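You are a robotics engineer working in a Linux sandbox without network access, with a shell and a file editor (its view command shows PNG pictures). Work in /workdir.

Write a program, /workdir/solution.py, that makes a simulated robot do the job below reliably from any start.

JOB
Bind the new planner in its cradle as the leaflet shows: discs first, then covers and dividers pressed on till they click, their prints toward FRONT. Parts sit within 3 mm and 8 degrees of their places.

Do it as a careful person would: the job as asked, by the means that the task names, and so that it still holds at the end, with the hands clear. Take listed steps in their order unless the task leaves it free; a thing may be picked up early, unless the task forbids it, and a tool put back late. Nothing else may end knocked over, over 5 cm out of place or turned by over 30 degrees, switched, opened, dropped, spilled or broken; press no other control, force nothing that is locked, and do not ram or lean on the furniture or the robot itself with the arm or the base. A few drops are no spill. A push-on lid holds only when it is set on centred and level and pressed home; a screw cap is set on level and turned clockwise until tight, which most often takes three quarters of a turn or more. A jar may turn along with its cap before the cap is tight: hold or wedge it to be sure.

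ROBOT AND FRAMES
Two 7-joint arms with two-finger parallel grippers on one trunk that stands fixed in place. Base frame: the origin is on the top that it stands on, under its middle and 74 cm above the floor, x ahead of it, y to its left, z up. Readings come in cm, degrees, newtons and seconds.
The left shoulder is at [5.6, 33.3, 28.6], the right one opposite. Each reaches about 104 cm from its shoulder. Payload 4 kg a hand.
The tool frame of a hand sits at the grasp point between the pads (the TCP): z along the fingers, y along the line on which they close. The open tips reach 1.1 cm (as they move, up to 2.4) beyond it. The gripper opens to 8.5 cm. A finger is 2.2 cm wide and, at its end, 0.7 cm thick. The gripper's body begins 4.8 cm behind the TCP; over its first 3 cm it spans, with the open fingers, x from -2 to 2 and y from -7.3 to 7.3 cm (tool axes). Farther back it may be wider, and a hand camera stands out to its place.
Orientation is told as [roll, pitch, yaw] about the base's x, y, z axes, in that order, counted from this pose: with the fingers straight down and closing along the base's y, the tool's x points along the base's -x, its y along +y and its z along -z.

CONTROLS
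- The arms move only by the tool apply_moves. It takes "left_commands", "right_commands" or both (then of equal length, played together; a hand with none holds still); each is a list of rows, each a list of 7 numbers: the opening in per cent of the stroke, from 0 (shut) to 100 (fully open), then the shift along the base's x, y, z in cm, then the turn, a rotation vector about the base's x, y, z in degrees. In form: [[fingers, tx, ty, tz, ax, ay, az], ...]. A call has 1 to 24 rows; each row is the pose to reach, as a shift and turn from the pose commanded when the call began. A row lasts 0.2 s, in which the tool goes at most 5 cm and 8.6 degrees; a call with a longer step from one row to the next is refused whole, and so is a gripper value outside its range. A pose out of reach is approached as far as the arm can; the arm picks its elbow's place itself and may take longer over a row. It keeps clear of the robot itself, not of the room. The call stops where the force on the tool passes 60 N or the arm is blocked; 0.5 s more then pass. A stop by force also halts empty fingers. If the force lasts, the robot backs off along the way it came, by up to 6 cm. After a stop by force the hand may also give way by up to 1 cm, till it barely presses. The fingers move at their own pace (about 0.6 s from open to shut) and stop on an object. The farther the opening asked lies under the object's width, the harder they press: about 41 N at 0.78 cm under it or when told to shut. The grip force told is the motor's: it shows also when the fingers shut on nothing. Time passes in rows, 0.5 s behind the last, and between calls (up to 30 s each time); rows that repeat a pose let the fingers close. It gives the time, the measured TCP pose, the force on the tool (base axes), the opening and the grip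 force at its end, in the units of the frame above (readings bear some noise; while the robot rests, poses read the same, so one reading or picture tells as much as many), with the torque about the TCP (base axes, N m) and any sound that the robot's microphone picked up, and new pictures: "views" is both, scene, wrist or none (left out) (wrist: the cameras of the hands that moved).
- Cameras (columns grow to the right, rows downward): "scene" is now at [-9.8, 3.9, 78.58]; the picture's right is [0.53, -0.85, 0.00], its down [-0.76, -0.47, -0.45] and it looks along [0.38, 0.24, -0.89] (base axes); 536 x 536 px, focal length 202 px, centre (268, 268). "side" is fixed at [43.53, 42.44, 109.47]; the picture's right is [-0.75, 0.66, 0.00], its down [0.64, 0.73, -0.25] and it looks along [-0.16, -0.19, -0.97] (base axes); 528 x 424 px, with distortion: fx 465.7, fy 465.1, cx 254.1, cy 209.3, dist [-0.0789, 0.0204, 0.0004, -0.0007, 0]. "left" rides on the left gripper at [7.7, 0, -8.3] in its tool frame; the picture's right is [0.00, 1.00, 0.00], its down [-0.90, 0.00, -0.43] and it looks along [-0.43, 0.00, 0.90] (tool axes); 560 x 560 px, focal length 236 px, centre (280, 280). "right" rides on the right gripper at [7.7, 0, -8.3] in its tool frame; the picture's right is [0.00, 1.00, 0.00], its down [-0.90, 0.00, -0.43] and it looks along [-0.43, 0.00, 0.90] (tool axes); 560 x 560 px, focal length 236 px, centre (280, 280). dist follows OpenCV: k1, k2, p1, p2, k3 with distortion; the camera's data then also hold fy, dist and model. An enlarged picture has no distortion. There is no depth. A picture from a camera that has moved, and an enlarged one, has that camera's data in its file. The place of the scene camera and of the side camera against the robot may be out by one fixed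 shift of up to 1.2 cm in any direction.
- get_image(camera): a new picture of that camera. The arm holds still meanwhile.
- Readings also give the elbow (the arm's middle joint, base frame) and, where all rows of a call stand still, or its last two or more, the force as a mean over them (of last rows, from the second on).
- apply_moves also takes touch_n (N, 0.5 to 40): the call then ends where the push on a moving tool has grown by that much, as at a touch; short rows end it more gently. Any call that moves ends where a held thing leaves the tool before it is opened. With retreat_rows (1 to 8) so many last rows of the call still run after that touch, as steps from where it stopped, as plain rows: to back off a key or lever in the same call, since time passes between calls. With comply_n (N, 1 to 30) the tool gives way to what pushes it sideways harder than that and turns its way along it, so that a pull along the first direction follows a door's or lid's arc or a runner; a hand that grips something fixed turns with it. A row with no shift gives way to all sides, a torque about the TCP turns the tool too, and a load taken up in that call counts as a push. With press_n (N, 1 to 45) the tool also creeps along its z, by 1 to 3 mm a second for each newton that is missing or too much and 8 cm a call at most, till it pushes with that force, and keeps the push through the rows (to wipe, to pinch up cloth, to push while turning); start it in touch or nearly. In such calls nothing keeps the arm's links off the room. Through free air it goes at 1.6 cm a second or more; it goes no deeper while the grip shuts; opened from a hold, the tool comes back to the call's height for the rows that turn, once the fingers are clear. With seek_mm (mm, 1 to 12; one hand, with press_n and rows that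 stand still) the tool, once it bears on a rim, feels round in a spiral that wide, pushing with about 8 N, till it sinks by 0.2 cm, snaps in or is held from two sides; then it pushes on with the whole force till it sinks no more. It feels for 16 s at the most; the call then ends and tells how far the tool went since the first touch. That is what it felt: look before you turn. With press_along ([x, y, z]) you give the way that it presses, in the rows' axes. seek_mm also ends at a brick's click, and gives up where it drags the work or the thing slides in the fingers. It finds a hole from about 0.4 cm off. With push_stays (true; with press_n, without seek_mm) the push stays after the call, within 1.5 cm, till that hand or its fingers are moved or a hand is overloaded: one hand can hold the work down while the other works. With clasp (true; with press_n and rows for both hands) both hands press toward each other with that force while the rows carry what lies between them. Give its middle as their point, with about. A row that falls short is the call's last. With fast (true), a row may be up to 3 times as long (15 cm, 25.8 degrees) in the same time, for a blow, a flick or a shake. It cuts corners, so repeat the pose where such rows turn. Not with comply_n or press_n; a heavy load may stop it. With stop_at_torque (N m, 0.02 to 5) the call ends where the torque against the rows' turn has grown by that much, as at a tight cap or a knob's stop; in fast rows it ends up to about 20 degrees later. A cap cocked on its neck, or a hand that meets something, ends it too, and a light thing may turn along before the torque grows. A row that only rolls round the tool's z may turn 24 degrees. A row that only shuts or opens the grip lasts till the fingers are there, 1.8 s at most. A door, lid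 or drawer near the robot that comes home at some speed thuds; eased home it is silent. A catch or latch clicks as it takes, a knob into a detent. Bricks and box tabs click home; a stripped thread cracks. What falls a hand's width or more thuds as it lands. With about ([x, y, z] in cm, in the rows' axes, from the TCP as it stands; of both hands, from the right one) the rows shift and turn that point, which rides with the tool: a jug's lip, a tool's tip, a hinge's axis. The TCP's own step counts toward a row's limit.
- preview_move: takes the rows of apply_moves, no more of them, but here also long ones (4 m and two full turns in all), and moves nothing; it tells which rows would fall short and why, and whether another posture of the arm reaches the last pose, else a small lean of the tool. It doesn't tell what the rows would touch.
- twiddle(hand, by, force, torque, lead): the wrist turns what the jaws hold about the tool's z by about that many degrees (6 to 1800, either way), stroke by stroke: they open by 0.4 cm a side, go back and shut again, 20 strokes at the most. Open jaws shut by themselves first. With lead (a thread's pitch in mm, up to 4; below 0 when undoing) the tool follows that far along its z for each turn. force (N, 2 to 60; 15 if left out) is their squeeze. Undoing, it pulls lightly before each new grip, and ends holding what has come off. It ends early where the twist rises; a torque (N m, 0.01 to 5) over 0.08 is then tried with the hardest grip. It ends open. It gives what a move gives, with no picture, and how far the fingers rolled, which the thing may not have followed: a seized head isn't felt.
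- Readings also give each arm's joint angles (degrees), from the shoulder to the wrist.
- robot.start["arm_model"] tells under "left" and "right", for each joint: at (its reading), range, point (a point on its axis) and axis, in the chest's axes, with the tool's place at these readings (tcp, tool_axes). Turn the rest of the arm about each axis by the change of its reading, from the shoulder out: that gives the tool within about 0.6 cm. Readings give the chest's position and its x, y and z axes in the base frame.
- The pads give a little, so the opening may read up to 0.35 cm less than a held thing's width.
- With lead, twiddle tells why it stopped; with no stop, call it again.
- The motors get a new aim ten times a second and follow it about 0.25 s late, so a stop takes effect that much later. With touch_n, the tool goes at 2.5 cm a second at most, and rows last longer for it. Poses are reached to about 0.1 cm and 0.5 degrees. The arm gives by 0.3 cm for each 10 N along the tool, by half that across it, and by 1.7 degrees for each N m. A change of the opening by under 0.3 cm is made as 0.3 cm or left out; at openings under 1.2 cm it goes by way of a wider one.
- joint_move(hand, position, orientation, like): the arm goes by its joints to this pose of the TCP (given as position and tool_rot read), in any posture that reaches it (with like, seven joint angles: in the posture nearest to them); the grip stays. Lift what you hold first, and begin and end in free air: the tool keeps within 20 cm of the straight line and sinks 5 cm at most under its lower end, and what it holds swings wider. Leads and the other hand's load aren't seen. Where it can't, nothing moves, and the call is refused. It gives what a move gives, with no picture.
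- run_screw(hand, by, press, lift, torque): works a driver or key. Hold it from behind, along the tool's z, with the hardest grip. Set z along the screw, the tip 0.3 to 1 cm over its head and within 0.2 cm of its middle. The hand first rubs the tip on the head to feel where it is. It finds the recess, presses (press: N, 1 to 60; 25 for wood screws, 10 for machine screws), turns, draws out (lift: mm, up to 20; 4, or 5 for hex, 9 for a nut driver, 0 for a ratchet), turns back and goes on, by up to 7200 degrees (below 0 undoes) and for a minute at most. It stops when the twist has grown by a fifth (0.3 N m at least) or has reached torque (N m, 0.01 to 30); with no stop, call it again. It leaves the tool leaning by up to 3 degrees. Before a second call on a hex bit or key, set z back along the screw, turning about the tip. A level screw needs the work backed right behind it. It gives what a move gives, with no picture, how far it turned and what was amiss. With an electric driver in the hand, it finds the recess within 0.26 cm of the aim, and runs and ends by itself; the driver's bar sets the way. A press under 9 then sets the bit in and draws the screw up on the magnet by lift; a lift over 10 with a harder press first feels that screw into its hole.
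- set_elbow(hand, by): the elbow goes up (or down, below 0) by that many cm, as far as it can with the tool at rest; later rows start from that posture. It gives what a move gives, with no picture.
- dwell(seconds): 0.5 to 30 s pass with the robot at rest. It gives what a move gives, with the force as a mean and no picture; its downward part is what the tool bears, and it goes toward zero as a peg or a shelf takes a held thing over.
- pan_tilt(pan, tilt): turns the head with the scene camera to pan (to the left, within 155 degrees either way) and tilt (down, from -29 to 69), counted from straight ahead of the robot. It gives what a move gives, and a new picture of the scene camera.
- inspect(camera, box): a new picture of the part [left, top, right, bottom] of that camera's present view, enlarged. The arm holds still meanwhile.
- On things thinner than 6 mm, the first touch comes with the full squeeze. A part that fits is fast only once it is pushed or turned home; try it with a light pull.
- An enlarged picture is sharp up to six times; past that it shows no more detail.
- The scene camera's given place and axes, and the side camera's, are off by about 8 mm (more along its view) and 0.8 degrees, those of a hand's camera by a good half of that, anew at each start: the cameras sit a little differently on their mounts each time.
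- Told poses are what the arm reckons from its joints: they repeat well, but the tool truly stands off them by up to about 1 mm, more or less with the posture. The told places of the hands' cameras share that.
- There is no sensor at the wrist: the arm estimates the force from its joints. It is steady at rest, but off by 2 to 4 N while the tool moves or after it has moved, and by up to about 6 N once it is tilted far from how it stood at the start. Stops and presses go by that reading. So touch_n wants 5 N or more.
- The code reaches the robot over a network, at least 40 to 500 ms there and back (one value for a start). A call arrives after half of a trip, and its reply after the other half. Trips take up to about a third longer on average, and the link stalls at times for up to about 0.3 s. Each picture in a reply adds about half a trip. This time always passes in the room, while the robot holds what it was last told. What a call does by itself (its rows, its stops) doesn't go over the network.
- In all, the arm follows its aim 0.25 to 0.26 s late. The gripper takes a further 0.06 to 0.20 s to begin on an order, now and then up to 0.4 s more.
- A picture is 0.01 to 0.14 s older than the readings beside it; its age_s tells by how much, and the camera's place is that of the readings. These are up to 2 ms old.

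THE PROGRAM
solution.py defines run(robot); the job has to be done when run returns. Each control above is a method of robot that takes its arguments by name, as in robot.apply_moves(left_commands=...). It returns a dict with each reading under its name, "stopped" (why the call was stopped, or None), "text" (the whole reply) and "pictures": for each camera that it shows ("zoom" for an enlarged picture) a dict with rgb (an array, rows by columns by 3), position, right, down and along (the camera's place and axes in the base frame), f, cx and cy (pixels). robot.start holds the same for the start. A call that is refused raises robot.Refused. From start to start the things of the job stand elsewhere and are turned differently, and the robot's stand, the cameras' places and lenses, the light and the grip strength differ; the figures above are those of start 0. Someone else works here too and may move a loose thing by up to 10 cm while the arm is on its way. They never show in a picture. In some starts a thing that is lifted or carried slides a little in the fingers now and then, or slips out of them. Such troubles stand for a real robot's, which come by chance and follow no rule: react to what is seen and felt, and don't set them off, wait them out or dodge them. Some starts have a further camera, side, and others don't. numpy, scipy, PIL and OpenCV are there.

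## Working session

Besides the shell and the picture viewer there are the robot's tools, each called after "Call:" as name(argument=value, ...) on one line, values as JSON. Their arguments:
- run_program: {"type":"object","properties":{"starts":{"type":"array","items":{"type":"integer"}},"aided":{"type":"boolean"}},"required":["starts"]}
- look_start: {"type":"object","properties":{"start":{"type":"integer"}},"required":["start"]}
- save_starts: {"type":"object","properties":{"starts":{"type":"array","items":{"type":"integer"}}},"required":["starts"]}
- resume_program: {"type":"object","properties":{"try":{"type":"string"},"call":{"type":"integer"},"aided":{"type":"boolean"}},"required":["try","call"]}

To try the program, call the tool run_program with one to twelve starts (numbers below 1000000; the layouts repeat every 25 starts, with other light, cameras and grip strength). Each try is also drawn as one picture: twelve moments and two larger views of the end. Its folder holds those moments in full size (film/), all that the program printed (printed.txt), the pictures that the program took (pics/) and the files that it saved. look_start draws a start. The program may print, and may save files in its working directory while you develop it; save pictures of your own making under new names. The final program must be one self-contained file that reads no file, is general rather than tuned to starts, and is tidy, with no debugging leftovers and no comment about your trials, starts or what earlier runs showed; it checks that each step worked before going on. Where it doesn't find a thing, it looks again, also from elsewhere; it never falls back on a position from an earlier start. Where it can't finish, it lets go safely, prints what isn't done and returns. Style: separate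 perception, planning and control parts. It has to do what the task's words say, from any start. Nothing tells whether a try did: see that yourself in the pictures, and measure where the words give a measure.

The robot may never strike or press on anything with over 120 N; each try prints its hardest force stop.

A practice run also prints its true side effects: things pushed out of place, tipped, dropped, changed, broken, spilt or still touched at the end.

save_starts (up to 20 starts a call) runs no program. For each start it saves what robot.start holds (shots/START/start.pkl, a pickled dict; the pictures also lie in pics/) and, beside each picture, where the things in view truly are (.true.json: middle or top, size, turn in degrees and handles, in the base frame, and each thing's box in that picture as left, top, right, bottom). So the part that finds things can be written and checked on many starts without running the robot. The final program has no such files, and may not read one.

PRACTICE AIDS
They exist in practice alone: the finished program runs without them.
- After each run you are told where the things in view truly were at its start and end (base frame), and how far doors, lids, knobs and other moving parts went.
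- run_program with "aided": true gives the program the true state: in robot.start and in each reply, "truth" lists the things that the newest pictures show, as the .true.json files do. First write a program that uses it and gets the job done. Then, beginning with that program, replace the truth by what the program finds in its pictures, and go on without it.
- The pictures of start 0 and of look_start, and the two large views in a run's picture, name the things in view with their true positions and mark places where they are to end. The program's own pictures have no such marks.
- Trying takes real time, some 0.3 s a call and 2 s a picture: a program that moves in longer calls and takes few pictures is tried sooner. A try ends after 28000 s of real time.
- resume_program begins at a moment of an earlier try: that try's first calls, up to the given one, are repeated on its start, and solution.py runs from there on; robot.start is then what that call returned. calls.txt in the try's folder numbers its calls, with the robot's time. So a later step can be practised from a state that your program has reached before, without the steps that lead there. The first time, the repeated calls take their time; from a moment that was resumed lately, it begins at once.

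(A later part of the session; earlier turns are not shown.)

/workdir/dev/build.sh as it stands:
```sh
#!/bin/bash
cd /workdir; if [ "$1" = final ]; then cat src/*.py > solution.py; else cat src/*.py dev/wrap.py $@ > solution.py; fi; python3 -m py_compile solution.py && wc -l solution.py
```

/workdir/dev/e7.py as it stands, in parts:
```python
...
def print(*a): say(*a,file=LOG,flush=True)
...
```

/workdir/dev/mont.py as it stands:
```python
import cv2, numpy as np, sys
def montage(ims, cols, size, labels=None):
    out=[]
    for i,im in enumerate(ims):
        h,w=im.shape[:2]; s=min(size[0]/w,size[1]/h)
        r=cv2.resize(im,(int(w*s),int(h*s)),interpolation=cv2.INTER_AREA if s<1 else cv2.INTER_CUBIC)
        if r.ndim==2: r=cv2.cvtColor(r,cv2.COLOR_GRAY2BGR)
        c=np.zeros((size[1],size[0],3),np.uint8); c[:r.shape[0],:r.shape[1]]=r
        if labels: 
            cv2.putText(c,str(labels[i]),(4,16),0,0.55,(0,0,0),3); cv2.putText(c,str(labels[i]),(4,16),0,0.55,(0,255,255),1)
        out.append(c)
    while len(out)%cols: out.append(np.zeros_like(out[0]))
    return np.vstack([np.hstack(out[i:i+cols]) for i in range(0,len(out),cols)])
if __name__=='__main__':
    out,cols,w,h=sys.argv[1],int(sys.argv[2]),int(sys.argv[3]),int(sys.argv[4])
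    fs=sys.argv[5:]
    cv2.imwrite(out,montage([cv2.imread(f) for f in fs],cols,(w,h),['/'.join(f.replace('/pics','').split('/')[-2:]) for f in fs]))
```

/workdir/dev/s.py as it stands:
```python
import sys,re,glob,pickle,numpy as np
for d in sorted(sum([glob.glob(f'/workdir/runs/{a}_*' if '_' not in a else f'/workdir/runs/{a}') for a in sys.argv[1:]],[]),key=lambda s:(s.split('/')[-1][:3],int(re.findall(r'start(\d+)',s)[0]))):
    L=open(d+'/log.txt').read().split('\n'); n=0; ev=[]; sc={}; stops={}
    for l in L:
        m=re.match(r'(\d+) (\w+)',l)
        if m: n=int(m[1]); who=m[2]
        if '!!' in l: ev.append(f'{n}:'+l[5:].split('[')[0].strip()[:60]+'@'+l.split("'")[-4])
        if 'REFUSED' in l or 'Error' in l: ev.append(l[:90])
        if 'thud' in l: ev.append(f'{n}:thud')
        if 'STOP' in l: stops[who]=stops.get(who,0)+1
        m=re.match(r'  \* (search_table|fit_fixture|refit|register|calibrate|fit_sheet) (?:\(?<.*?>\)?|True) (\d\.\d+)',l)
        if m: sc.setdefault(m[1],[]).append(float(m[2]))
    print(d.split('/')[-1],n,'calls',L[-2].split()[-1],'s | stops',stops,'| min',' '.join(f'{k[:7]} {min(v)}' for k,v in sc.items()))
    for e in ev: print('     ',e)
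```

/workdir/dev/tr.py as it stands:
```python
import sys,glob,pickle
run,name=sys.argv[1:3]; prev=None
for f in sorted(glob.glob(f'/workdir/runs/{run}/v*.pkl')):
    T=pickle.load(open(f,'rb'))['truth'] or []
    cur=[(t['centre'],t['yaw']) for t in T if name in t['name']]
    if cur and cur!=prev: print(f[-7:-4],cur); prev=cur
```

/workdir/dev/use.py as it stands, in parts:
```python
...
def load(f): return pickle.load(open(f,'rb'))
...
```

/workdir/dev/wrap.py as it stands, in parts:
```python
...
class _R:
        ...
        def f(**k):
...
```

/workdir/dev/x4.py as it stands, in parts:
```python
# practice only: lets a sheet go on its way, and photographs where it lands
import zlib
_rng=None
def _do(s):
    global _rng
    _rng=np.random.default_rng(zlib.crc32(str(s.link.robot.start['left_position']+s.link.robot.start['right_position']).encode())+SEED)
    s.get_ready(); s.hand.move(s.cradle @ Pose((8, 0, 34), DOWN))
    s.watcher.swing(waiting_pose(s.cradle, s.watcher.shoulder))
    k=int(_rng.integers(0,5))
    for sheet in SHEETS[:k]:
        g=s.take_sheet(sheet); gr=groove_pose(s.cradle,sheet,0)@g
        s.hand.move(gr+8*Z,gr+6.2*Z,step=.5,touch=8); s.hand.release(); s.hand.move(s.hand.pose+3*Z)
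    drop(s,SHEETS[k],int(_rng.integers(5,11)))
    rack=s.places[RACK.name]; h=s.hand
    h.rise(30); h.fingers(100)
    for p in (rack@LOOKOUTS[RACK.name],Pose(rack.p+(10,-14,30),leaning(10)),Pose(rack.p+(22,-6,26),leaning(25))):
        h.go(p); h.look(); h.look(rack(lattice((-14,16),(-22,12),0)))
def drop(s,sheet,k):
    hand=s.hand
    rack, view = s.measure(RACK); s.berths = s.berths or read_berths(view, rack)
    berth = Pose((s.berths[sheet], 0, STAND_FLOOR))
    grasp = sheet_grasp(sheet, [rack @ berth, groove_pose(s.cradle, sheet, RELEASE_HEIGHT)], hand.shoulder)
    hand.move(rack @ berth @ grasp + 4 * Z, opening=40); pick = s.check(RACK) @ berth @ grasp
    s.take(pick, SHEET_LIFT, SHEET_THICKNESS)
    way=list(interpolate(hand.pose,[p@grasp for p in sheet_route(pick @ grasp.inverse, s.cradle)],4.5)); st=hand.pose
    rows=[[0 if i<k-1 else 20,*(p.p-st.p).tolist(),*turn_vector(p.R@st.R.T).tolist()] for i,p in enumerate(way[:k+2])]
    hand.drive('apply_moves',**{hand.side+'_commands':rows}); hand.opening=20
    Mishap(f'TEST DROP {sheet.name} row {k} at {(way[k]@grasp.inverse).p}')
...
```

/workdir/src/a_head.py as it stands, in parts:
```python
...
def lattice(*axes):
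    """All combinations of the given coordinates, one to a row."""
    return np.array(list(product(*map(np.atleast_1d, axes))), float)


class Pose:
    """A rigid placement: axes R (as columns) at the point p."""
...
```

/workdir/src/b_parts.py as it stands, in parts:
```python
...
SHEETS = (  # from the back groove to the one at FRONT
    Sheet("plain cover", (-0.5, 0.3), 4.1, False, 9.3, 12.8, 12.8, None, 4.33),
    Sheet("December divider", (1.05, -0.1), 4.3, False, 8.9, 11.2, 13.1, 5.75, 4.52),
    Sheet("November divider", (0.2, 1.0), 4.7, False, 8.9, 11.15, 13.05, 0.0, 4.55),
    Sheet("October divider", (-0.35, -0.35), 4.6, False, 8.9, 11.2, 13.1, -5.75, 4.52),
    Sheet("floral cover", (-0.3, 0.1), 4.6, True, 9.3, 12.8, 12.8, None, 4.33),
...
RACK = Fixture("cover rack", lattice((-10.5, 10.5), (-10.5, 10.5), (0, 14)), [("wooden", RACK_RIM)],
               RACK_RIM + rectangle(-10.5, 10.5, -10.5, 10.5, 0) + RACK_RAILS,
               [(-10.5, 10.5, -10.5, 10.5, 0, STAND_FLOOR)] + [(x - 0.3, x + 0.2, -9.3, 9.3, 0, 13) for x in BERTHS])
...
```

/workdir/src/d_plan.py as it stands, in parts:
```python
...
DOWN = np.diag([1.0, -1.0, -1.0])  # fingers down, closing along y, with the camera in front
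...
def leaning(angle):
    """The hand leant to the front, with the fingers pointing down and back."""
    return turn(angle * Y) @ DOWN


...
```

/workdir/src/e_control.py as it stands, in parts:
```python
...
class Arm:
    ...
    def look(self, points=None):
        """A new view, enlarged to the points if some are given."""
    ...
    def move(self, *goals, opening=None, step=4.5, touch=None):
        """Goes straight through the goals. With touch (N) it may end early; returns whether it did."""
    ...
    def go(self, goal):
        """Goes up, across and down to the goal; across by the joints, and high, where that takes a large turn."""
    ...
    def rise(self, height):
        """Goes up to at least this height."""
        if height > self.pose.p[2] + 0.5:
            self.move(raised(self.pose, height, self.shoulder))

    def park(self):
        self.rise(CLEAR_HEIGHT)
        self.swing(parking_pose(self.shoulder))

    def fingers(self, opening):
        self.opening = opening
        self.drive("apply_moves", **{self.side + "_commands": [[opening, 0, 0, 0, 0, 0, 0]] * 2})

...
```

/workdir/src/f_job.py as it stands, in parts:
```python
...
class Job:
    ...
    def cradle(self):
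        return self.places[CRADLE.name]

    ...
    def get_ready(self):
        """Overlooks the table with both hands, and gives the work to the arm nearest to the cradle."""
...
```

Call:
run_program(starts=[104,107,114,116,117,118,119,120,121,122,123,124], aided=true)

```text
start 104: the program ran to its end; ended at 509 s after 310 calls; force stops 0; side effects: none; picture: runs/025_start104/film.png
truly, at the start (base frame, cm): binding cradle middle [18.0, -27.0, 3.6], turned 90.0 degrees; gold binding disc middle [25.4, -51.0, 3.0], turned -176.0 degrees; red binding disc middle [26.4, -64.5, 3.0], turned -176.0 degrees; gold binding disc middle [17.6, -53.9, 3.0], turned -176.0 degrees; red binding disc middle [17.9, -58.3, 3.0], turned -176.0 degrees; gold binding disc middle [26.1, -60.0, 3.0], turned -176.0 degrees; red binding disc middle [25.7, -55.5, 3.0], turned -176.0 degrees; gold binding disc middle [18.3, -62.8, 3.0], turned -176.0 degrees; plain cover middle [26.5, 3.8, 7.2], turned 96.0 degrees; december divider middle [18.2, 2.9, 7.4], turned 96.0 degrees; november divider middle [30.4, 4.3, 7.3], turned 96.0 degrees; october divider middle [13.7, 2.4, 7.4], turned 96.0 degrees; floral cover middle [22.4, 3.4, 7.2], turned 96.0 degrees; disc board middle [21.8, -58.0, 1.0], turned 94.0 degrees; cover rack middle [22.2, 3.4, 1.7], turned 96.0 degrees
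truly, at the end (base frame, cm): binding cradle middle [18.0, -27.0, 3.6], turned 90.0 degrees; gold binding disc middle [17.9, -34.6, 3.4], turned 0.0 degrees; red binding disc middle [18.0, -21.9, 3.4], turned 180.0 degrees; gold binding disc middle [18.0, -29.6, 3.4], turned -180.0 degrees; red binding disc middle [17.9, -27.0, 3.4], turned -180.0 degrees; gold binding disc middle [18.1, -19.3, 3.4], turned 0.0 degrees; red binding disc middle [18.2, -32.1, 3.4], turned -180.0 degrees; gold binding disc middle [18.0, -24.5, 3.4], turned -180.0 degrees; plain cover middle [16.8, -27.0, 10.7], turned 90.0 degrees; december divider middle [17.4, -27.0, 11.1], turned 90.0 degrees; november divider middle [23.9, -16.7, 4.0], turned 93.0 degrees; october divider middle [13.7, 2.4, 7.4], turned 96.0 degrees; floral cover middle [22.4, 3.4, 7.2], turned 96.0 degrees
Stopped, since the November divider couldn't be brought into its grooves. Not done: November divider, October divider, floral cover.

start 107: the program ran to its end; ended at 409 s after 267 calls; force stops 0; side effects: none; picture: runs/025_start107/film.png
truly, at the start (base frame, cm): binding cradle middle [18.0, -27.0, 3.6], turned 90.0 degrees; gold binding disc middle [25.3, -49.2, 3.0], turned -169.0 degrees; red binding disc middle [27.9, -62.5, 3.0], turned -169.0 degrees; gold binding disc middle [17.9, -53.0, 3.0], turned -169.0 degrees; red binding disc middle [18.8, -57.4, 3.0], turned -169.0 degrees; gold binding disc middle [27.0, -58.1, 3.0], turned -169.0 degrees; red binding disc middle [26.2, -53.7, 3.0], turned -169.0 degrees; gold binding disc middle [19.6, -61.8, 3.0], turned -169.0 degrees; plain cover middle [25.5, -1.0, 7.2], turned 73.0 degrees; december divider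 middle [17.5, 1.4, 7.4], turned 73.0 degrees; november divider middle [29.2, -2.2, 7.3], turned 73.0 degrees; october divider middle [13.1, 2.7, 7.4], turned 73.0 degrees; floral cover middle [21.5, 0.2, 7.2], turned 73.0 degrees; disc board middle [22.6, -56.6, 1.0], turned 101.0 degrees; cover rack middle [21.3, 0.2, 1.7], turned 73.0 degrees
truly, at the end (base frame, cm): binding cradle middle [18.0, -27.0, 3.6], turned 90.0 degrees; gold binding disc middle [18.2, -34.6, 3.4], turned 180.0 degrees; red binding disc middle [18.0, -22.0, 3.4], turned 180.0 degrees; gold binding disc middle [18.0, -29.5, 3.4], turned 180.0 degrees; red binding disc middle [18.0, -27.0, 3.4], turned 180.0 degrees; gold binding disc middle [18.0, -19.4, 3.4], turned 0.0 degrees; red binding disc middle [18.0, -32.1, 3.4], turned -180.0 degrees; gold binding disc middle [17.9, -24.5, 3.4], turned 180.0 degrees; plain cover middle [16.8, -27.0, 10.7], turned 90.0 degrees; december divider middle [17.4, -27.0, 11.1], turned 90.0 degrees; november divider middle [18.0, -27.0, 11.1], turned 90.0 degrees; october divider middle [18.6, -27.0, 11.1], turned 90.0 degrees; floral cover middle [19.2, -27.0, 10.7], turned 90.0 degrees

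start 114: the program ran to its end; ended at 418 s after 267 calls; force stops 0; side effects: none; picture: runs/025_start114/film.png
truly, at the start (base frame, cm): binding cradle middle [18.0, -32.0, 3.6], turned 90.0 degrees; gold binding disc middle [26.0, -56.2, 3.0], turned -175.0 degrees; red binding disc middle [27.1, -69.6, 3.0], turned -175.0 degrees; gold binding disc middle [18.2, -59.1, 3.0], turned -175.0 degrees; red binding disc middle [18.6, -63.6, 3.0], turned -175.0 degrees; gold binding disc middle [26.7, -65.1, 3.0], turned -175.0 degrees; red binding disc middle [26.4, -60.7, 3.0], turned -175.0 degrees; gold binding disc middle [18.9, -68.0, 3.0], turned -175.0 degrees; plain cover middle [26.8, -4.8, 7.2], turned 81.0 degrees; december divider middle [18.5, -3.4, 7.4], turned 81.0 degrees; november divider middle [30.6, -5.4, 7.3], turned 81.0 degrees; october divider middle [14.0, -2.7, 7.4], turned 81.0 degrees; floral cover middle [22.6, -4.1, 7.2], turned 81.0 degrees; disc board middle [22.5, -63.2, 1.0], turned 95.0 degrees; cover rack middle [22.4, -4.1, 1.7], turned 81.0 degrees
truly, at the end (base frame, cm): binding cradle middle [18.0, -32.0, 3.6], turned 90.0 degrees; gold binding disc middle [18.0, -39.6, 3.4], turned 0.0 degrees; red binding disc middle [18.2, -26.9, 3.4], turned 180.0 degrees; gold binding disc middle [17.9, -34.6, 3.4], turned 179.0 degrees; red binding disc middle [17.9, -32.0, 3.4], turned -180.0 degrees; gold binding disc middle [18.0, -24.4, 3.4], turned 0.0 degrees; red binding disc middle [18.1, -37.1, 3.4], turned 180.0 degrees; gold binding disc middle [18.0, -29.5, 3.4], turned 180.0 degrees; plain cover middle [16.8, -32.0, 10.7], turned 90.0 degrees; december divider middle [17.4, -32.0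, 11.1], turned 90.0 degrees; november divider middle [18.0, -32.0, 11.1], turned 90.0 degrees; october divider middle [18.6, -32.0, 11.1], turned 90.0 degrees; floral cover middle [19.2, -32.0, 10.7], turned 90.0 degrees

start 116: the program ran to its end; ended at 521 s after 337 calls; force stops 0; side effects: none; picture: runs/025_start116/film.png
truly, at the start (base frame, cm): binding cradle middle [18.0, -27.0, 3.6], turned 90.0 degrees; gold binding disc middle [26.1, -51.3, 3.0], turned 180.0 degrees; red binding disc middle [26.1, -64.8, 3.0], turned 180.0 degrees; gold binding disc middle [18.1, -53.5, 3.0], turned 180.0 degrees; red binding disc middle [18.1, -58.0, 3.0], turned 180.0 degrees; gold binding disc middle [26.1, -60.3, 3.0], turned 180.0 degrees; red binding disc middle [26.1, -55.8, 3.0], turned 180.0 degrees; gold binding disc middle [18.1, -62.5, 3.0], turned 180.0 degrees; plain cover middle [25.5, 4.5, 7.2], turned 116.0 degrees; december divider middle [18.0, 0.8, 7.4], turned 116.0 degrees; november divider middle [29.0, 6.1, 7.3], turned 116.0 degrees; october divider middle [13.8, -1.1, 7.4], turned 116.0 degrees; floral cover middle [21.7, 2.7, 7.2], turned 116.0 degrees; disc board middle [22.0, -58.0, 1.0], turned 90.0 degrees; cover rack middle [21.6, 2.6, 1.7], turned 116.0 degrees
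truly, at the end (base frame, cm): binding cradle middle [18.0, -27.0, 3.6], turned 90.0 degrees; gold binding disc middle [17.9, -34.6, 3.4], turned 0.0 degrees; red binding disc middle [18.1, -27.0, 3.4], turned 0.0 degrees; gold binding disc middle [17.8, -29.6, 3.4], turned 1.0 degrees; red binding disc middle [17.9, -21.9, 3.4], turned -180.0 degrees; gold binding disc middle [18.0, -19.4, 3.4], turned 0.0 degrees; red binding disc middle [18.2, -32.1, 3.4], turned 179.0 degrees; gold binding disc middle [18.0, -24.5, 3.4], turned -180.0 degrees; plain cover middle [16.8, -27.0, 10.7], turned 90.0 degrees; december divider middle [17.4, -27.0, 11.1], turned 90.0 degrees; november divider middle [18.0, -27.0, 11.1], turned 90.0 degrees; october divider middle [18.6, -27.0, 11.1], turned 90.0 degrees; floral cover middle [19.2, -27.0, 10.7], turned 90.0 degrees

start 117: the program ran to its end; ended at 490 s after 267 calls; force stops 0; side effects: none; picture: runs/025_start117/film.png
truly, at the start (base frame, cm): binding cradle middle [18.0, -32.0, 3.6], turned 90.0 degrees; gold binding disc middle [25.1, -54.2, 3.0], turned -169.0 degrees; red binding disc middle [27.8, -67.5, 3.0], turned -169.0 degrees; gold binding disc middle [17.7, -58.0, 3.0], turned -169.0 degrees; red binding disc middle [18.6, -62.4, 3.0], turned -169.0 degrees; gold binding disc middle [26.9, -63.1, 3.0], turned -169.0 degrees; red binding disc middle [26.0, -58.6, 3.0], turned -169.0 degrees; gold binding disc middle [19.5, -66.9, 3.0], turned -169.0 degrees; plain cover middle [26.8, -3.9, 7.2], turned 109.0 degrees; december divider middle [18.8, -6.6, 7.4], turned 109.0 degrees; november divider middle [30.4, -2.6, 7.3], turned 109.0 degrees; october divider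 middle [14.5, -8.1, 7.4], turned 109.0 degrees; floral cover middle [22.8, -5.3, 7.2], turned 109.0 degrees; disc board middle [22.5, -61.7, 1.0], turned 101.0 degrees; cover rack middle [22.6, -5.3, 1.7], turned 109.0 degrees
truly, at the end (base frame, cm): binding cradle middle [18.0, -32.0, 3.6], turned 90.0 degrees; gold binding disc middle [17.9, -39.7, 3.4], turned 0.0 degrees; red binding disc middle [18.2, -26.9, 3.4], turned -180.0 degrees; gold binding disc middle [18.1, -34.6, 3.4], turned -179.0 degrees; red binding disc middle [18.1, -32.0, 3.4], turned 180.0 degrees; gold binding disc middle [17.8, -24.4, 3.4], turned 0.0 degrees; red binding disc middle [18.1, -37.1, 3.4], turned -179.0 degrees; gold binding disc middle [18.1, -29.4, 3.4], turned 179.0 degrees; plain cover middle [16.8, -32.0, 10.7], turned 90.0 degrees; december divider middle [17.4, -32.0, 11.1], turned 90.0 degrees; november divider middle [18.0, -32.0, 11.1], turned 90.0 degrees; october divider middle [18.6, -32.0, 11.1], turned 90.0 degrees; floral cover middle [19.2, -32.0, 10.7], turned 90.0 degrees

start 118: the program ran to its end; ended at 409 s after 267 calls; force stops 0; side effects: none; picture: runs/025_start118/film.png
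truly, at the start (base frame, cm): binding cradle middle [18.0, 33.0, 3.6], turned 90.0 degrees; gold binding disc middle [26.1, 8.7, 3.0], turned 180.0 degrees; red binding disc middle [26.1, -4.8, 3.0], turned 180.0 degrees; gold binding disc middle [18.1, 6.5, 3.0], turned 180.0 degrees; red binding disc middle [18.1, 2.0, 3.0], turned 180.0 degrees; gold binding disc middle [26.1, -0.3, 3.0], turned 180.0 degrees; red binding disc middle [26.1, 4.2, 3.0], turned 180.0 degrees; gold binding disc middle [18.1, -2.5, 3.0], turned 180.0 degrees; plain cover middle [26.1, 62.5, 7.2], turned 87.0 degrees; december divider middle [17.7, 63.0, 7.4], turned 87.0 degrees; november divider middle [29.9, 62.3, 7.3], turned 87.0 degrees; october divider middle [13.1, 63.2, 7.4], turned 87.0 degrees; floral cover middle [21.9, 62.8, 7.2], turned 87.0 degrees; cover rack middle [21.7, 62.8, 1.7], turned 87.0 degrees; disc board middle [22.0, 2.0, 1.0], turned 90.0 degrees
truly, at the end (base frame, cm): binding cradle middle [18.0, 33.0, 3.6], turned 90.0 degrees; gold binding disc middle [18.1, 25.4, 3.4], turned 0.0 degrees; red binding disc middle [18.1, 33.0, 3.4], turned 179.0 degrees; gold binding disc middle [18.1, 30.4, 3.4], turned -180.0 degrees; red binding disc middle [18.1, 38.0, 3.4], turned 180.0 degrees; gold binding disc middle [18.2, 40.6, 3.4], turned 0.0 degrees; red binding disc middle [18.1, 27.9, 3.4], turned -180.0 degrees; gold binding disc middle [18.1, 35.5, 3.4], turned 180.0 degrees; plain cover middle [16.8, 33.0, 10.7], turned 90.0 degrees; december divider middle [17.4, 33.0, 11.1], turned 90.0 degrees; november divider middle [18.0, 33.0, 11.1], turned 90.0 degrees; october divider middle [18.6, 33.0, 11.1], turned 90.0 degrees; floral cover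 middle [19.2, 33.0, 10.7], turned 90.0 degrees

start 119: the program ran to its end; ended at 448 s after 267 calls; force stops 0; side effects: none; picture: runs/025_start119/film.png
truly, at the start (base frame, cm): binding cradle middle [18.0, -27.0, 3.6], turned 90.0 degrees; gold binding disc middle [25.3, -51.5, 3.0], turned -177.0 degrees; red binding disc middle [25.9, -65.0, 3.0], turned -177.0 degrees; gold binding disc middle [17.4, -54.1, 3.0], turned -177.0 degrees; red binding disc middle [17.6, -58.6, 3.0], turned -177.0 degrees; gold binding disc middle [25.7, -60.5, 3.0], turned -177.0 degrees; red binding disc middle [25.5, -56.0, 3.0], turned -177.0 degrees; gold binding disc middle [17.8, -63.1, 3.0], turned -177.0 degrees; plain cover middle [25.7, -2.0, 7.2], turned 83.0 degrees; december divider middle [17.4, -0.9, 7.4], turned 83.0 degrees; november divider middle [29.6, -2.5, 7.3], turned 83.0 degrees; october divider middle [12.9, -0.4, 7.4], turned 83.0 degrees; floral cover middle [21.6, -1.5, 7.2], turned 83.0 degrees; cover rack middle [21.4, -1.4, 1.7], turned 83.0 degrees; disc board middle [21.5, -58.4, 1.0], turned 93.0 degrees
truly, at the end (base frame, cm): binding cradle middle [18.0, -27.0, 3.6], turned 90.0 degrees; gold binding disc middle [17.9, -34.6, 3.4], turned 0.0 degrees; red binding disc middle [18.1, -27.0, 3.4], turned -180.0 degrees; gold binding disc middle [18.1, -29.6, 3.4], turned -180.0 degrees; red binding disc middle [18.2, -21.9, 3.4], turned 180.0 degrees; gold binding disc middle [18.2, -19.4, 3.4], turned 0.0 degrees; red binding disc middle [18.1, -32.1, 3.4], turned -180.0 degrees; gold binding disc middle [18.2, -24.5, 3.4], turned -180.0 degrees; plain cover middle [16.8, -27.0, 10.7], turned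 90.0 degrees; december divider middle [17.4, -27.0, 11.1], turned 90.0 degrees; november divider middle [18.0, -27.0, 11.1], turned 90.0 degrees; october divider middle [18.6, -27.0, 11.1], turned 90.0 degrees; floral cover middle [19.2, -27.0, 10.7], turned 90.0 degrees

start 120: the program ran to its end; ended at 489 s after 272 calls; force stops 0; side effects: none; picture: runs/025_start120/film.png
truly, at the start (base frame, cm): binding cradle middle [18.0, -27.0, 3.6], turned 90.0 degrees; gold binding disc middle [27.6, -52.2, 3.0], turned 173.0 degrees; red binding disc middle [25.9, -65.7, 3.0], turned 173.0 degrees; gold binding disc middle [19.3, -53.5, 3.0], turned 173.0 degrees; red binding disc middle [18.8, -58.0, 3.0], turned 173.0 degrees; gold binding disc middle [26.5, -61.2, 3.0], turned 173.0 degrees; red binding disc middle [27.0, -56.7, 3.0], turned 173.0 degrees; gold binding disc middle [18.3, -62.5, 3.0], turned 173.0 degrees; plain cover middle [27.3, 3.1, 7.2], turned 95.0 degrees; december divider middle [19.0, 2.4, 7.4], turned 95.0 degrees; november divider middle [31.2, 3.5, 7.3], turned 95.0 degrees; october divider middle [14.4, 2.1, 7.4], turned 95.0 degrees; floral cover middle [23.1, 2.8, 7.2], turned 95.0 degrees; disc board middle [22.7, -58.5, 1.0], turned 83.0 degrees; cover rack middle [23.0, 2.8, 1.7], turned 95.0 degrees
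truly, at the end (base frame, cm): binding cradle middle [18.0, -27.0, 3.6], turned 90.0 degrees; gold binding disc middle [17.9, -34.7, 3.4], turned 0.0 degrees; red binding disc middle [18.1, -27.0, 3.4], turned 180.0 degrees; gold binding disc middle [17.9, -19.3, 3.4], turned 0.0 degrees; red binding disc middle [18.1, -21.9, 3.4], turned -180.0 degrees; gold binding disc middle [18.1, -29.5, 3.4], turned -180.0 degrees; red binding disc middle [18.2, -32.1, 3.4], turned -180.0 degrees; gold binding disc middle [18.0, -24.5, 3.4], turned -180.0 degrees; plain cover middle [16.8, -27.0, 10.7], turned 90.0 degrees; december divider middle [17.4, -27.0, 11.1], turned 90.0 degrees; november divider middle [18.0, -27.0, 11.1], turned 90.0 degrees; october divider middle [18.6, -27.0, 11.1], turned 90.0 degrees; floral cover middle [19.2, -27.0, 10.7], turned 90.0 degrees

start 121: the program ran to its end; ended at 419 s after 267 calls; force stops 0; side effects: none; picture: runs/025_start121/film.png
truly, at the start (base frame, cm): binding cradle middle [18.0, -32.0, 3.6], turned 90.0 degrees; gold binding disc middle [25.8, -56.7, 3.0], turned 180.0 degrees; red binding disc middle [25.7, -70.2, 3.0], turned 180.0 degrees; gold binding disc middle [17.8, -58.9, 3.0], turned 180.0 degrees; red binding disc middle [17.8, -63.4, 3.0], turned 180.0 degrees; gold binding disc middle [25.8, -65.7, 3.0], turned 180.0 degrees; red binding disc middle [25.8, -61.2, 3.0], turned 180.0 degrees; gold binding disc middle [17.7, -67.9, 3.0], turned 180.0 degrees; plain cover middle [27.0, -4.2, 7.2], turned 81.0 degrees; december divider middle [18.7, -2.8, 7.4], turned 81.0 degrees; november divider middle [30.8, -4.8, 7.3], turned 81.0 degrees; october divider middle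 [14.2, -2.1, 7.4], turned 81.0 degrees; floral cover middle [22.9, -3.5, 7.2], turned 81.0 degrees; cover rack middle [22.7, -3.5, 1.7], turned 81.0 degrees; disc board middle [21.7, -63.4, 1.0], turned 90.0 degrees
truly, at the end (base frame, cm): binding cradle middle [18.0, -32.0, 3.6], turned 90.0 degrees; gold binding disc middle [18.0, -39.6, 3.4], turned 0.0 degrees; red binding disc middle [18.0, -32.0, 3.4], turned -180.0 degrees; gold binding disc middle [18.1, -34.6, 3.4], turned -180.0 degrees; red binding disc middle [17.9, -27.0, 3.4], turned -180.0 degrees; gold binding disc middle [18.2, -24.4, 3.4], turned 0.0 degrees; red binding disc middle [18.1, -37.1, 3.4], turned -179.0 degrees; gold binding disc middle [18.1, -29.5, 3.4], turned -180.0 degrees; plain cover middle [16.8, -32.0, 10.7], turned 90.0 degrees; december divider middle [17.4, -32.0, 11.1], turned 90.0 degrees; november divider middle [18.0, -32.0, 11.1], turned 90.0 degrees; october divider middle [18.6, -32.0, 11.1], turned 90.0 degrees; floral cover middle [19.2, -32.0, 10.7], turned 90.0 degrees

start 122: the program ran to its end; ended at 524 s after 280 calls; force stops 0; side effects: none; picture: runs/025_start122/film.png
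truly, at the start (base frame, cm): binding cradle middle [18.0, -27.0, 3.6], turned 90.0 degrees; gold binding disc middle [28.0, -52.3, 3.0], turned 168.0 degrees; red binding disc middle [25.1, -65.5, 3.0], turned 168.0 degrees; gold binding disc middle [19.7, -52.8, 3.0], turned 168.0 degrees; red binding disc middle [18.7, -57.2, 3.0], turned 168.0 degrees; gold binding disc middle [26.1, -61.1, 3.0], turned 168.0 degrees; red binding disc middle [27.0, -56.7, 3.0], turned 168.0 degrees; gold binding disc middle [17.8, -61.6, 3.0], turned 168.0 degrees; plain cover middle [26.9, 1.9, 7.2], turned 92.0 degrees; december divider middle [18.6, 1.5, 7.4], turned 92.0 degrees; november divider middle [30.8, 2.1, 7.3], turned 92.0 degrees; october divider middle [14.0, 1.3, 7.4], turned 92.0 degrees; floral cover middle [22.7, 1.7, 7.2], turned 92.0 degrees; disc board middle [22.6, -58.0, 1.0], turned 78.0 degrees; cover rack middle [22.6, 1.7, 1.7], turned 92.0 degrees
truly, at the end (base frame, cm): binding cradle middle [18.0, -27.0, 3.6], turned 90.0 degrees; gold binding disc middle [17.8, -34.6, 3.4], turned 0.0 degrees; red binding disc middle [18.1, -27.0, 3.4], turned -180.0 degrees; gold binding disc middle [18.1, -19.4, 3.4], turned 0.0 degrees; red binding disc middle [18.1, -21.9, 3.4], turned 180.0 degrees; gold binding disc middle [18.2, -29.6, 3.4], turned -180.0 degrees; red binding disc middle [18.0, -32.1, 3.4], turned 180.0 degrees; gold binding disc middle [18.0, -24.5, 3.4], turned -180.0 degrees; plain cover middle [16.8, -27.0, 10.7], turned 90.0 degrees; december divider middle [17.4, -27.0, 11.1], turned 90.0 degrees; november divider middle [18.0, -27.0, 11.1], turned 90.0 degrees; october divider middle [18.6, -27.0, 11.1], turned 90.0 degrees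; floral cover middle [19.2, -27.0, 10.7], turned 90.0 degrees

start 123: the program ran to its end; ended at 416 s after 267 calls; force stops 0; side effects: none; picture: runs/025_start123/film.png
truly, at the start (base frame, cm): binding cradle middle [18.0, 33.0, 3.6], turned 90.0 degrees; gold binding disc middle [25.2, 8.9, 3.0], turned -176.0 degrees; red binding disc middle [26.3, -4.6, 3.0], turned -176.0 degrees; gold binding disc middle [17.4, 6.0, 3.0], turned -176.0 degrees; red binding disc middle [17.8, 1.5, 3.0], turned -176.0 degrees; gold binding disc middle [25.9, -0.1, 3.0], turned -176.0 degrees; red binding disc middle [25.6, 4.4, 3.0], turned -176.0 degrees; gold binding disc middle [18.1, -3.0, 3.0], turned -176.0 degrees; plain cover middle [27.3, 59.6, 7.2], turned 90.0 degrees; december divider middle [18.9, 59.5, 7.4], turned 90.0 degrees; november divider middle [31.1, 59.6, 7.3], turned 90.0 degrees; october divider middle [14.3, 59.5, 7.4], turned 90.0 degrees; floral cover middle [23.1, 59.6, 7.2], turned 90.0 degrees; disc board middle [21.7, 1.8, 1.0], turned 94.0 degrees; cover rack middle [22.9, 59.6, 1.7], turned 90.0 degrees
truly, at the end (base frame, cm): binding cradle middle [18.0, 33.0, 3.6], turned 90.0 degrees; gold binding disc middle [18.0, 25.4, 3.4], turned 0.0 degrees; red binding disc middle [18.2, 38.0, 3.4], turned 180.0 degrees; gold binding disc middle [18.0, 30.4, 3.4], turned 179.0 degrees; red binding disc middle [18.1, 33.0, 3.4], turned 180.0 degrees; gold binding disc middle [18.0, 40.6, 3.4], turned 0.0 degrees; red binding disc middle [18.1, 27.9, 3.4], turned -180.0 degrees; gold binding disc middle [18.0, 35.6, 3.4], turned 179.0 degrees; plain cover middle [16.8, 33.0, 10.7], turned 90.0 degrees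; december divider middle [17.4, 33.0, 11.1], turned 90.0 degrees; november divider middle [18.0, 33.0, 11.1], turned 90.0 degrees; october divider middle [18.6, 33.0, 11.1], turned 90.0 degrees; floral cover middle [19.2, 33.0, 10.7], turned 90.0 degrees

start 124: the program ran to its end; ended at 414 s after 271 calls; force stops 0; side effects: none; picture: runs/025_start124/film.png
truly, at the start (base frame, cm): binding cradle middle [18.0, -27.0, 3.6], turned 90.0 degrees; gold binding disc middle [25.6, -50.6, 3.0], turned -176.0 degrees; red binding disc middle [26.6, -64.1, 3.0], turned -176.0 degrees; gold binding disc middle [17.8, -53.4, 3.0], turned -176.0 degrees; red binding disc middle [18.1, -57.9, 3.0], turned -176.0 degrees; gold binding disc middle [26.3, -59.6, 3.0], turned -176.0 degrees; red binding disc middle [26.0, -55.1, 3.0], turned -176.0 degrees; gold binding disc middle [18.4, -62.4, 3.0], turned -176.0 degrees; plain cover middle [27.3, 4.1, 7.2], turned 87.0 degrees; december divider middle [18.9, 4.5, 7.4], turned 87.0 degrees; november divider middle [31.1, 3.9, 7.3], turned 87.0 degrees; october divider middle [14.3, 4.8, 7.4], turned 87.0 degrees; floral cover middle [23.1, 4.3, 7.2], turned 87.0 degrees; cover rack middle [22.9, 4.3, 1.7], turned 87.0 degrees; disc board middle [22.0, -57.6, 1.0], turned 94.0 degrees
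truly, at the end (base frame, cm): binding cradle middle [18.0, -27.0, 3.6], turned 90.0 degrees; gold binding disc middle [18.1, -34.7, 3.4], turned 0.0 degrees; red binding disc middle [18.0, -21.9, 3.4], turned 180.0 degrees; gold binding disc middle [18.1, -29.6, 3.4], turned -179.0 degrees; red binding disc middle [18.0, -27.0, 3.4], turned -180.0 degrees; gold binding disc middle [18.1, -19.4, 3.4], turned 0.0 degrees; red binding disc middle [18.1, -32.1, 3.4], turned -180.0 degrees; gold binding disc middle [17.9, -24.4, 3.4], turned 180.0 degrees; plain cover middle [16.8, -27.0, 10.7], turned 90.0 degrees; december divider middle [17.4, -27.0, 11.1], turned 90.0 degrees; november divider middle [18.0, -27.0, 11.1], turned 90.0 degrees; october divider middle [18.6, -27.0, 11.1], turned 90.0 degrees; floral cover middle [19.2, -27.0, 10.7], turned 90.0 degrees
truly, parts that move: pink kit box right side turns from 90 (shut) to 0 (open) degrees: -0 at the start, -0 to -0 on the way, -0 at the end
```

```bash
cd /workdir; python3 dev/s.py 025
```

```text
025_start104 310 calls 508.7 s | stops {'set_disc': 1, 'press_sheet': 2, 'take_sheet': 1} | min search_ 0.25 registe 0.85 calibra 0.91 fit_fix 0.53 refit 0.8 fit_she 0.88
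      93:Mishap it slipped out of the fingers@move
      210:thud
      210:Mishap it slipped out of the fingers@move
      230:Blocked the fingers don't hold it@take
      251:Blocked the fingers don't hold it@take
      272:Blocked the fingers don't hold it@take
      293:Blocked the fingers don't hold it@take
      306:Trouble the November divider couldn't be brought into its gr@bind_sheets
025_start107 267 calls 409.2 s | stops {'press_sheet': 5} | min search_ 0.22 registe 0.85 calibra 0.93 fit_fix 0.88 refit 0.79 fit_she 0.73
025_start114 267 calls 418.2 s | stops {'press_sheet': 5} | min search_ 0.22 registe 0.86 calibra 0.94 fit_fix 0.89 refit 0.79 fit_she 0.68
025_start116 337 calls 521.4 s | stops {'set_disc': 1, 'press_sheet': 5} | min search_ 0.25 registe 0.84 calibra 0.92 fit_fix 0.87 refit 0.81 fit_she 0.65
      109:Mishap it slipped out of the fingers@move
      154:Blocked the fingers don't hold it@take
025_start117 267 calls 489.7 s | stops {'press_sheet': 5} | min search_ 0.27 registe 0.84 calibra 0.92 fit_fix 0.83 refit 0.77 fit_she 0.74
025_start118 267 calls 408.9 s | stops {'press_sheet': 5} | min search_ 0.19 registe 0.85 calibra 0.93 fit_fix 0.88 refit 0.78 fit_she 0.88
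025_start119 267 calls 448.4 s | stops {'set_disc': 1, 'press_sheet': 5} | min search_ 0.24 registe 0.87 calibra 0.93 fit_fix 0.85 refit 0.84 fit_she 0.88
025_start120 272 calls 488.9 s | stops {'press_sheet': 5} | min search_ 0.25 registe 0.84 calibra 0.93 fit_fix 0.89 refit 0.83 fit_she 0.79
025_start121 267 calls 418.7 s | stops {'press_sheet': 5} | min search_ 0.21 registe 0.84 calibra 0.95 fit_fix 0.87 refit 0.79 fit_she 0.8
025_start122 280 calls 524.1 s | stops {'set_disc': 1, 'press_sheet': 5} | min search_ 0.26 registe 0.83 calibra 0.94 fit_fix 0.91 refit 0.83 fit_she 0.79
      29:Mishap it slipped out of the fingers@move
025_start123 267 calls 416.0 s | stops {'press_sheet': 5} | min search_ 0.18 registe 0.82 calibra 0.94 fit_fix 0.89 refit 0.81 fit_she 0.79
025_start124 271 calls 413.7 s | stops {'press_sheet': 5, 'insert_sheet': 1} | min search_ 0.24 registe 0.84 calibra 0.93 fit_fix 0.88 refit 0.84 fit_she 0.77
```

View /workdir/runs/025_start104/film.png

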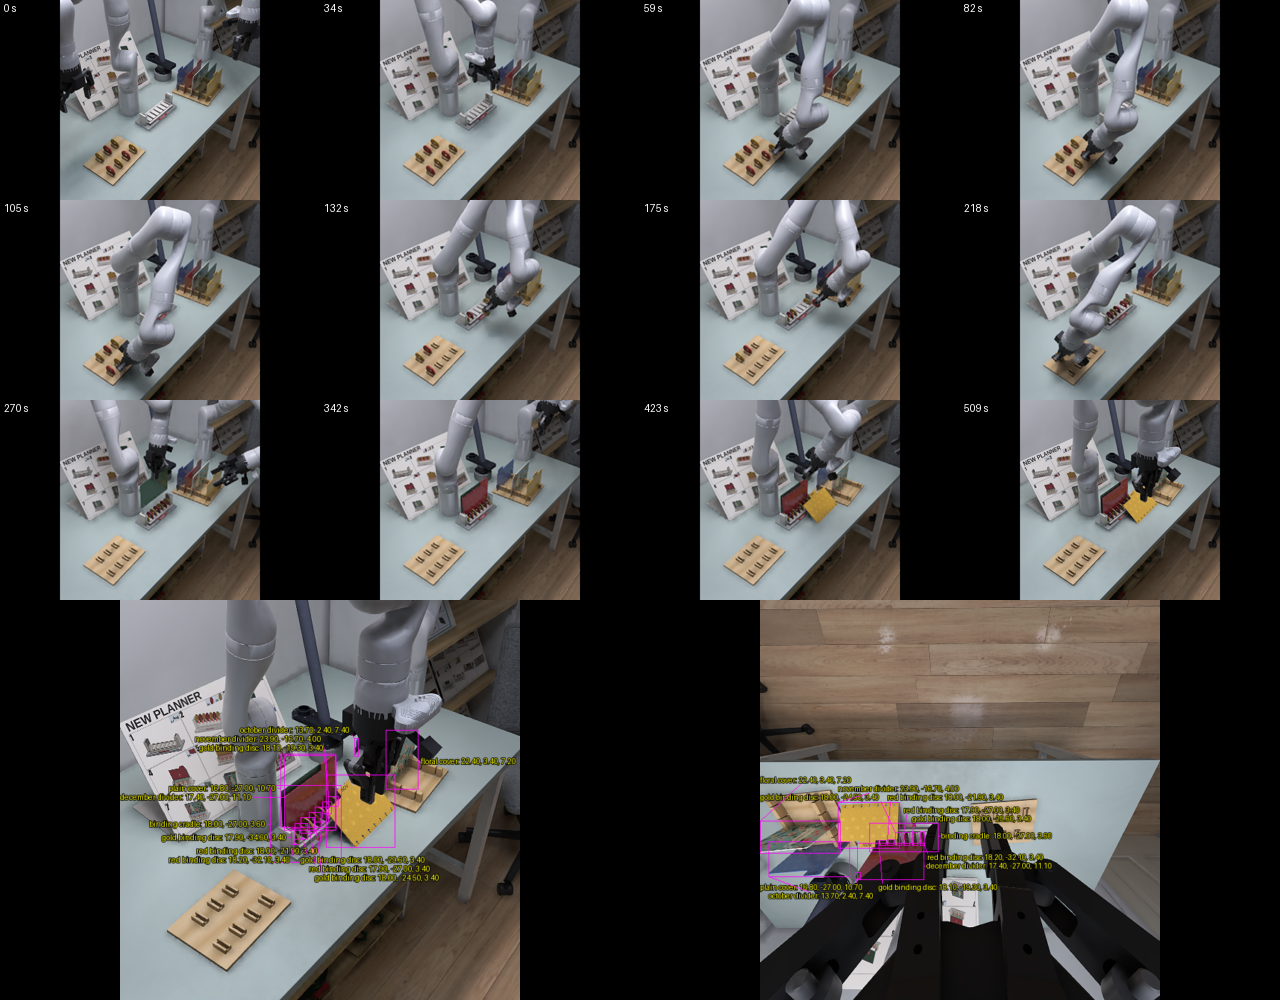

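```bash
cd /workdir
grep -h "name_sheet" runs/02[25]_*/log.txt | sed -E 's/[][()]/ /g' | awk '{k=$3; n[k]++; a=$5;b=$6;c=$7; if(!(k in a0)||a<a0[k])a0[k]=a; if(!(k in a1)||a>a1[k])a1[k]=a; if(!(k in b0)||b<b0[k])b0[k]=b; if(!(k in b1)||b>b1[k])b1[k]=b; if(!(k in c0)||c<c0[k])c0[k]=c; if(!(k in c1)||c>c1[k])c1[k]=c} END{for(k in n)print k,n[k],a0[k],a1[k],"|",b0[k],b1[k],"|",c0[k],c1[k]}'
cat > dev/x6.py <<'EOF'
def _exp(s):
    h=s.hand; h.rise(34); h.fingers(100); s.watcher.park()
    mid=(s.cradle.p[1]+s.places[RACK.name].p[1])/2
    for p in (Pose((36,mid-20,32),leaning(10)),Pose((25,mid,38),DOWN),Pose((46,mid,26),leaning(25)),Pose((36,mid+20,32),leaning(10))):
        h.go(p); h.look(); h.look(np.array(CENTRE)+lattice((-12,12),(-12,12),0))
Job.finish=lambda s:None
CENTRE=(24,-6,6)
EOF
python3 dev/tr.py 022_start103 floral | tail -2; python3 - <<'EOF'
exec(open('/workdir/dev/use.py').read())
import os; os.chdir('/workdir')
for s,n in ((1,40),(2,85),(9,55),(16,70),(115,85),(3,70)):
    fs=sorted(glob.glob(f'runs/023_start{s}/v*.pkl'))[-6:]; print(s,[f[-7:-4] for f in fs],[l.strip()[:90] for l in open(f'runs/023_start{s}/log.txt') if 'TEST' in l])
print(load(fs[-1])['truth'][-1])
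EOF
```

```text
December 82 0.71 0.95 | -0.15 -0.07 | 0.03 0.17
plain 79 -0.49 -0.27 | 0.15 0.25 | 0.03 0.1
floral 74 -0.31 -0.22 | 0.04 0.07 | 0.25 0.33
November 82 0.17 0.22 | 0.6 0.83 | 0.01 0.03
October 76 -0.26 -0.19 | -0.34 -0.28 | 0.01 0.03
001 [([21.6, 3.6, 7.2], 82.0)]
301 [([28.1, -7.0, 2.8], 82.0)]
1 ['031', '032', '035', '036', '039', '040'] ["!! Mishap TEST DROP plain cover row 9 at [25.18 56.69 19.8 ] ['run', '_do', 'drop']"]
2 ['076', '077', '080', '081', '084', '085'] ["!! Mishap TEST DROP October divider row 9 at [22.49 -6.99 19.8 ] ['run', '_do', 'drop']"]
9 ['046', '047', '050', '051', '054', '055'] ["!! Mishap TEST DROP December divider row 7 at [22.24 56.27 19.8 ] ['run', '_do', 'drop']"]
16 ['061', '062', '065', '066', '069', '070'] ["!! Mishap TEST DROP November divider row 9 at [28.4  -2.75 19.8 ] ['run', '_do', 'drop']"]
115 ['076', '077', '080', '081', '084', '085'] ["!! Mishap TEST DROP October divider row 10 at [ 23.04 -23.38  19.8 ] ['run', '_do', 'drop'"]
3 ['061', '062', '065', '066', '069', '070'] ["!! Mishap TEST DROP November divider row 6 at [29.67 -1.97 19.8 ] ['run', '_do', 'drop']"]
{'name': 'cover rack', 'centre': [21.4, 3.7, 1.7], 'size': [21.0, 21.0, 3.4], 'yaw': 82.0, 'tilt': 0, 'foot_top_z': [0.0, 3.4]}
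```

```bash
cd /workdir && python3 - <<'EOF'
s=open('dev/x4.py').read()
i=s.index('def drop('); j=s.index('Job.do=')
open('dev/xdrop.py','w').write("# practice only: lets a sheet go on its way\nimport zlib\ndef _mkrng(s): return np.random.default_rng(zlib.crc32(str(s.link.robot.start['left_position']+s.link.robot.start['right_position']).encode())+SEED)\n"+s[i:j])
open('dev/x6.py','w').write('''
def _do(s):
    rng=_mkrng(s); s.get_ready(); h=s.hand; h.move(s.cradle @ Pose((8, 0, 34), DOWN))
    for k in (4,int(rng.integers(0,4))):
        drop(s,SHEETS[k],int(rng.integers(7,11))); h.rise(34); h.fingers(100)
        mid=(s.cradle.p[1]+s.places[RACK.name].p[1])/2
        for p in (Pose((34,mid-20,32),leaning(10)),Pose((25,mid,38),DOWN),Pose((44,mid,26),leaning(25)),Pose((34,mid+20,32),leaning(10))):
            h.go(p); h.look(); c=[t['centre'] for t in s.link.readings['truth'] if SHEETS[k].name.lower() in t['name']][0]
            h.look(np.array(c)+lattice((-12,12),(-12,12),0))
Job.do=_do; Job.finish=lambda s:None; SEED=0
''')
EOF
dev/build.sh dev/xdrop.py dev/x6.py
```

```text
1329 solution.py
```

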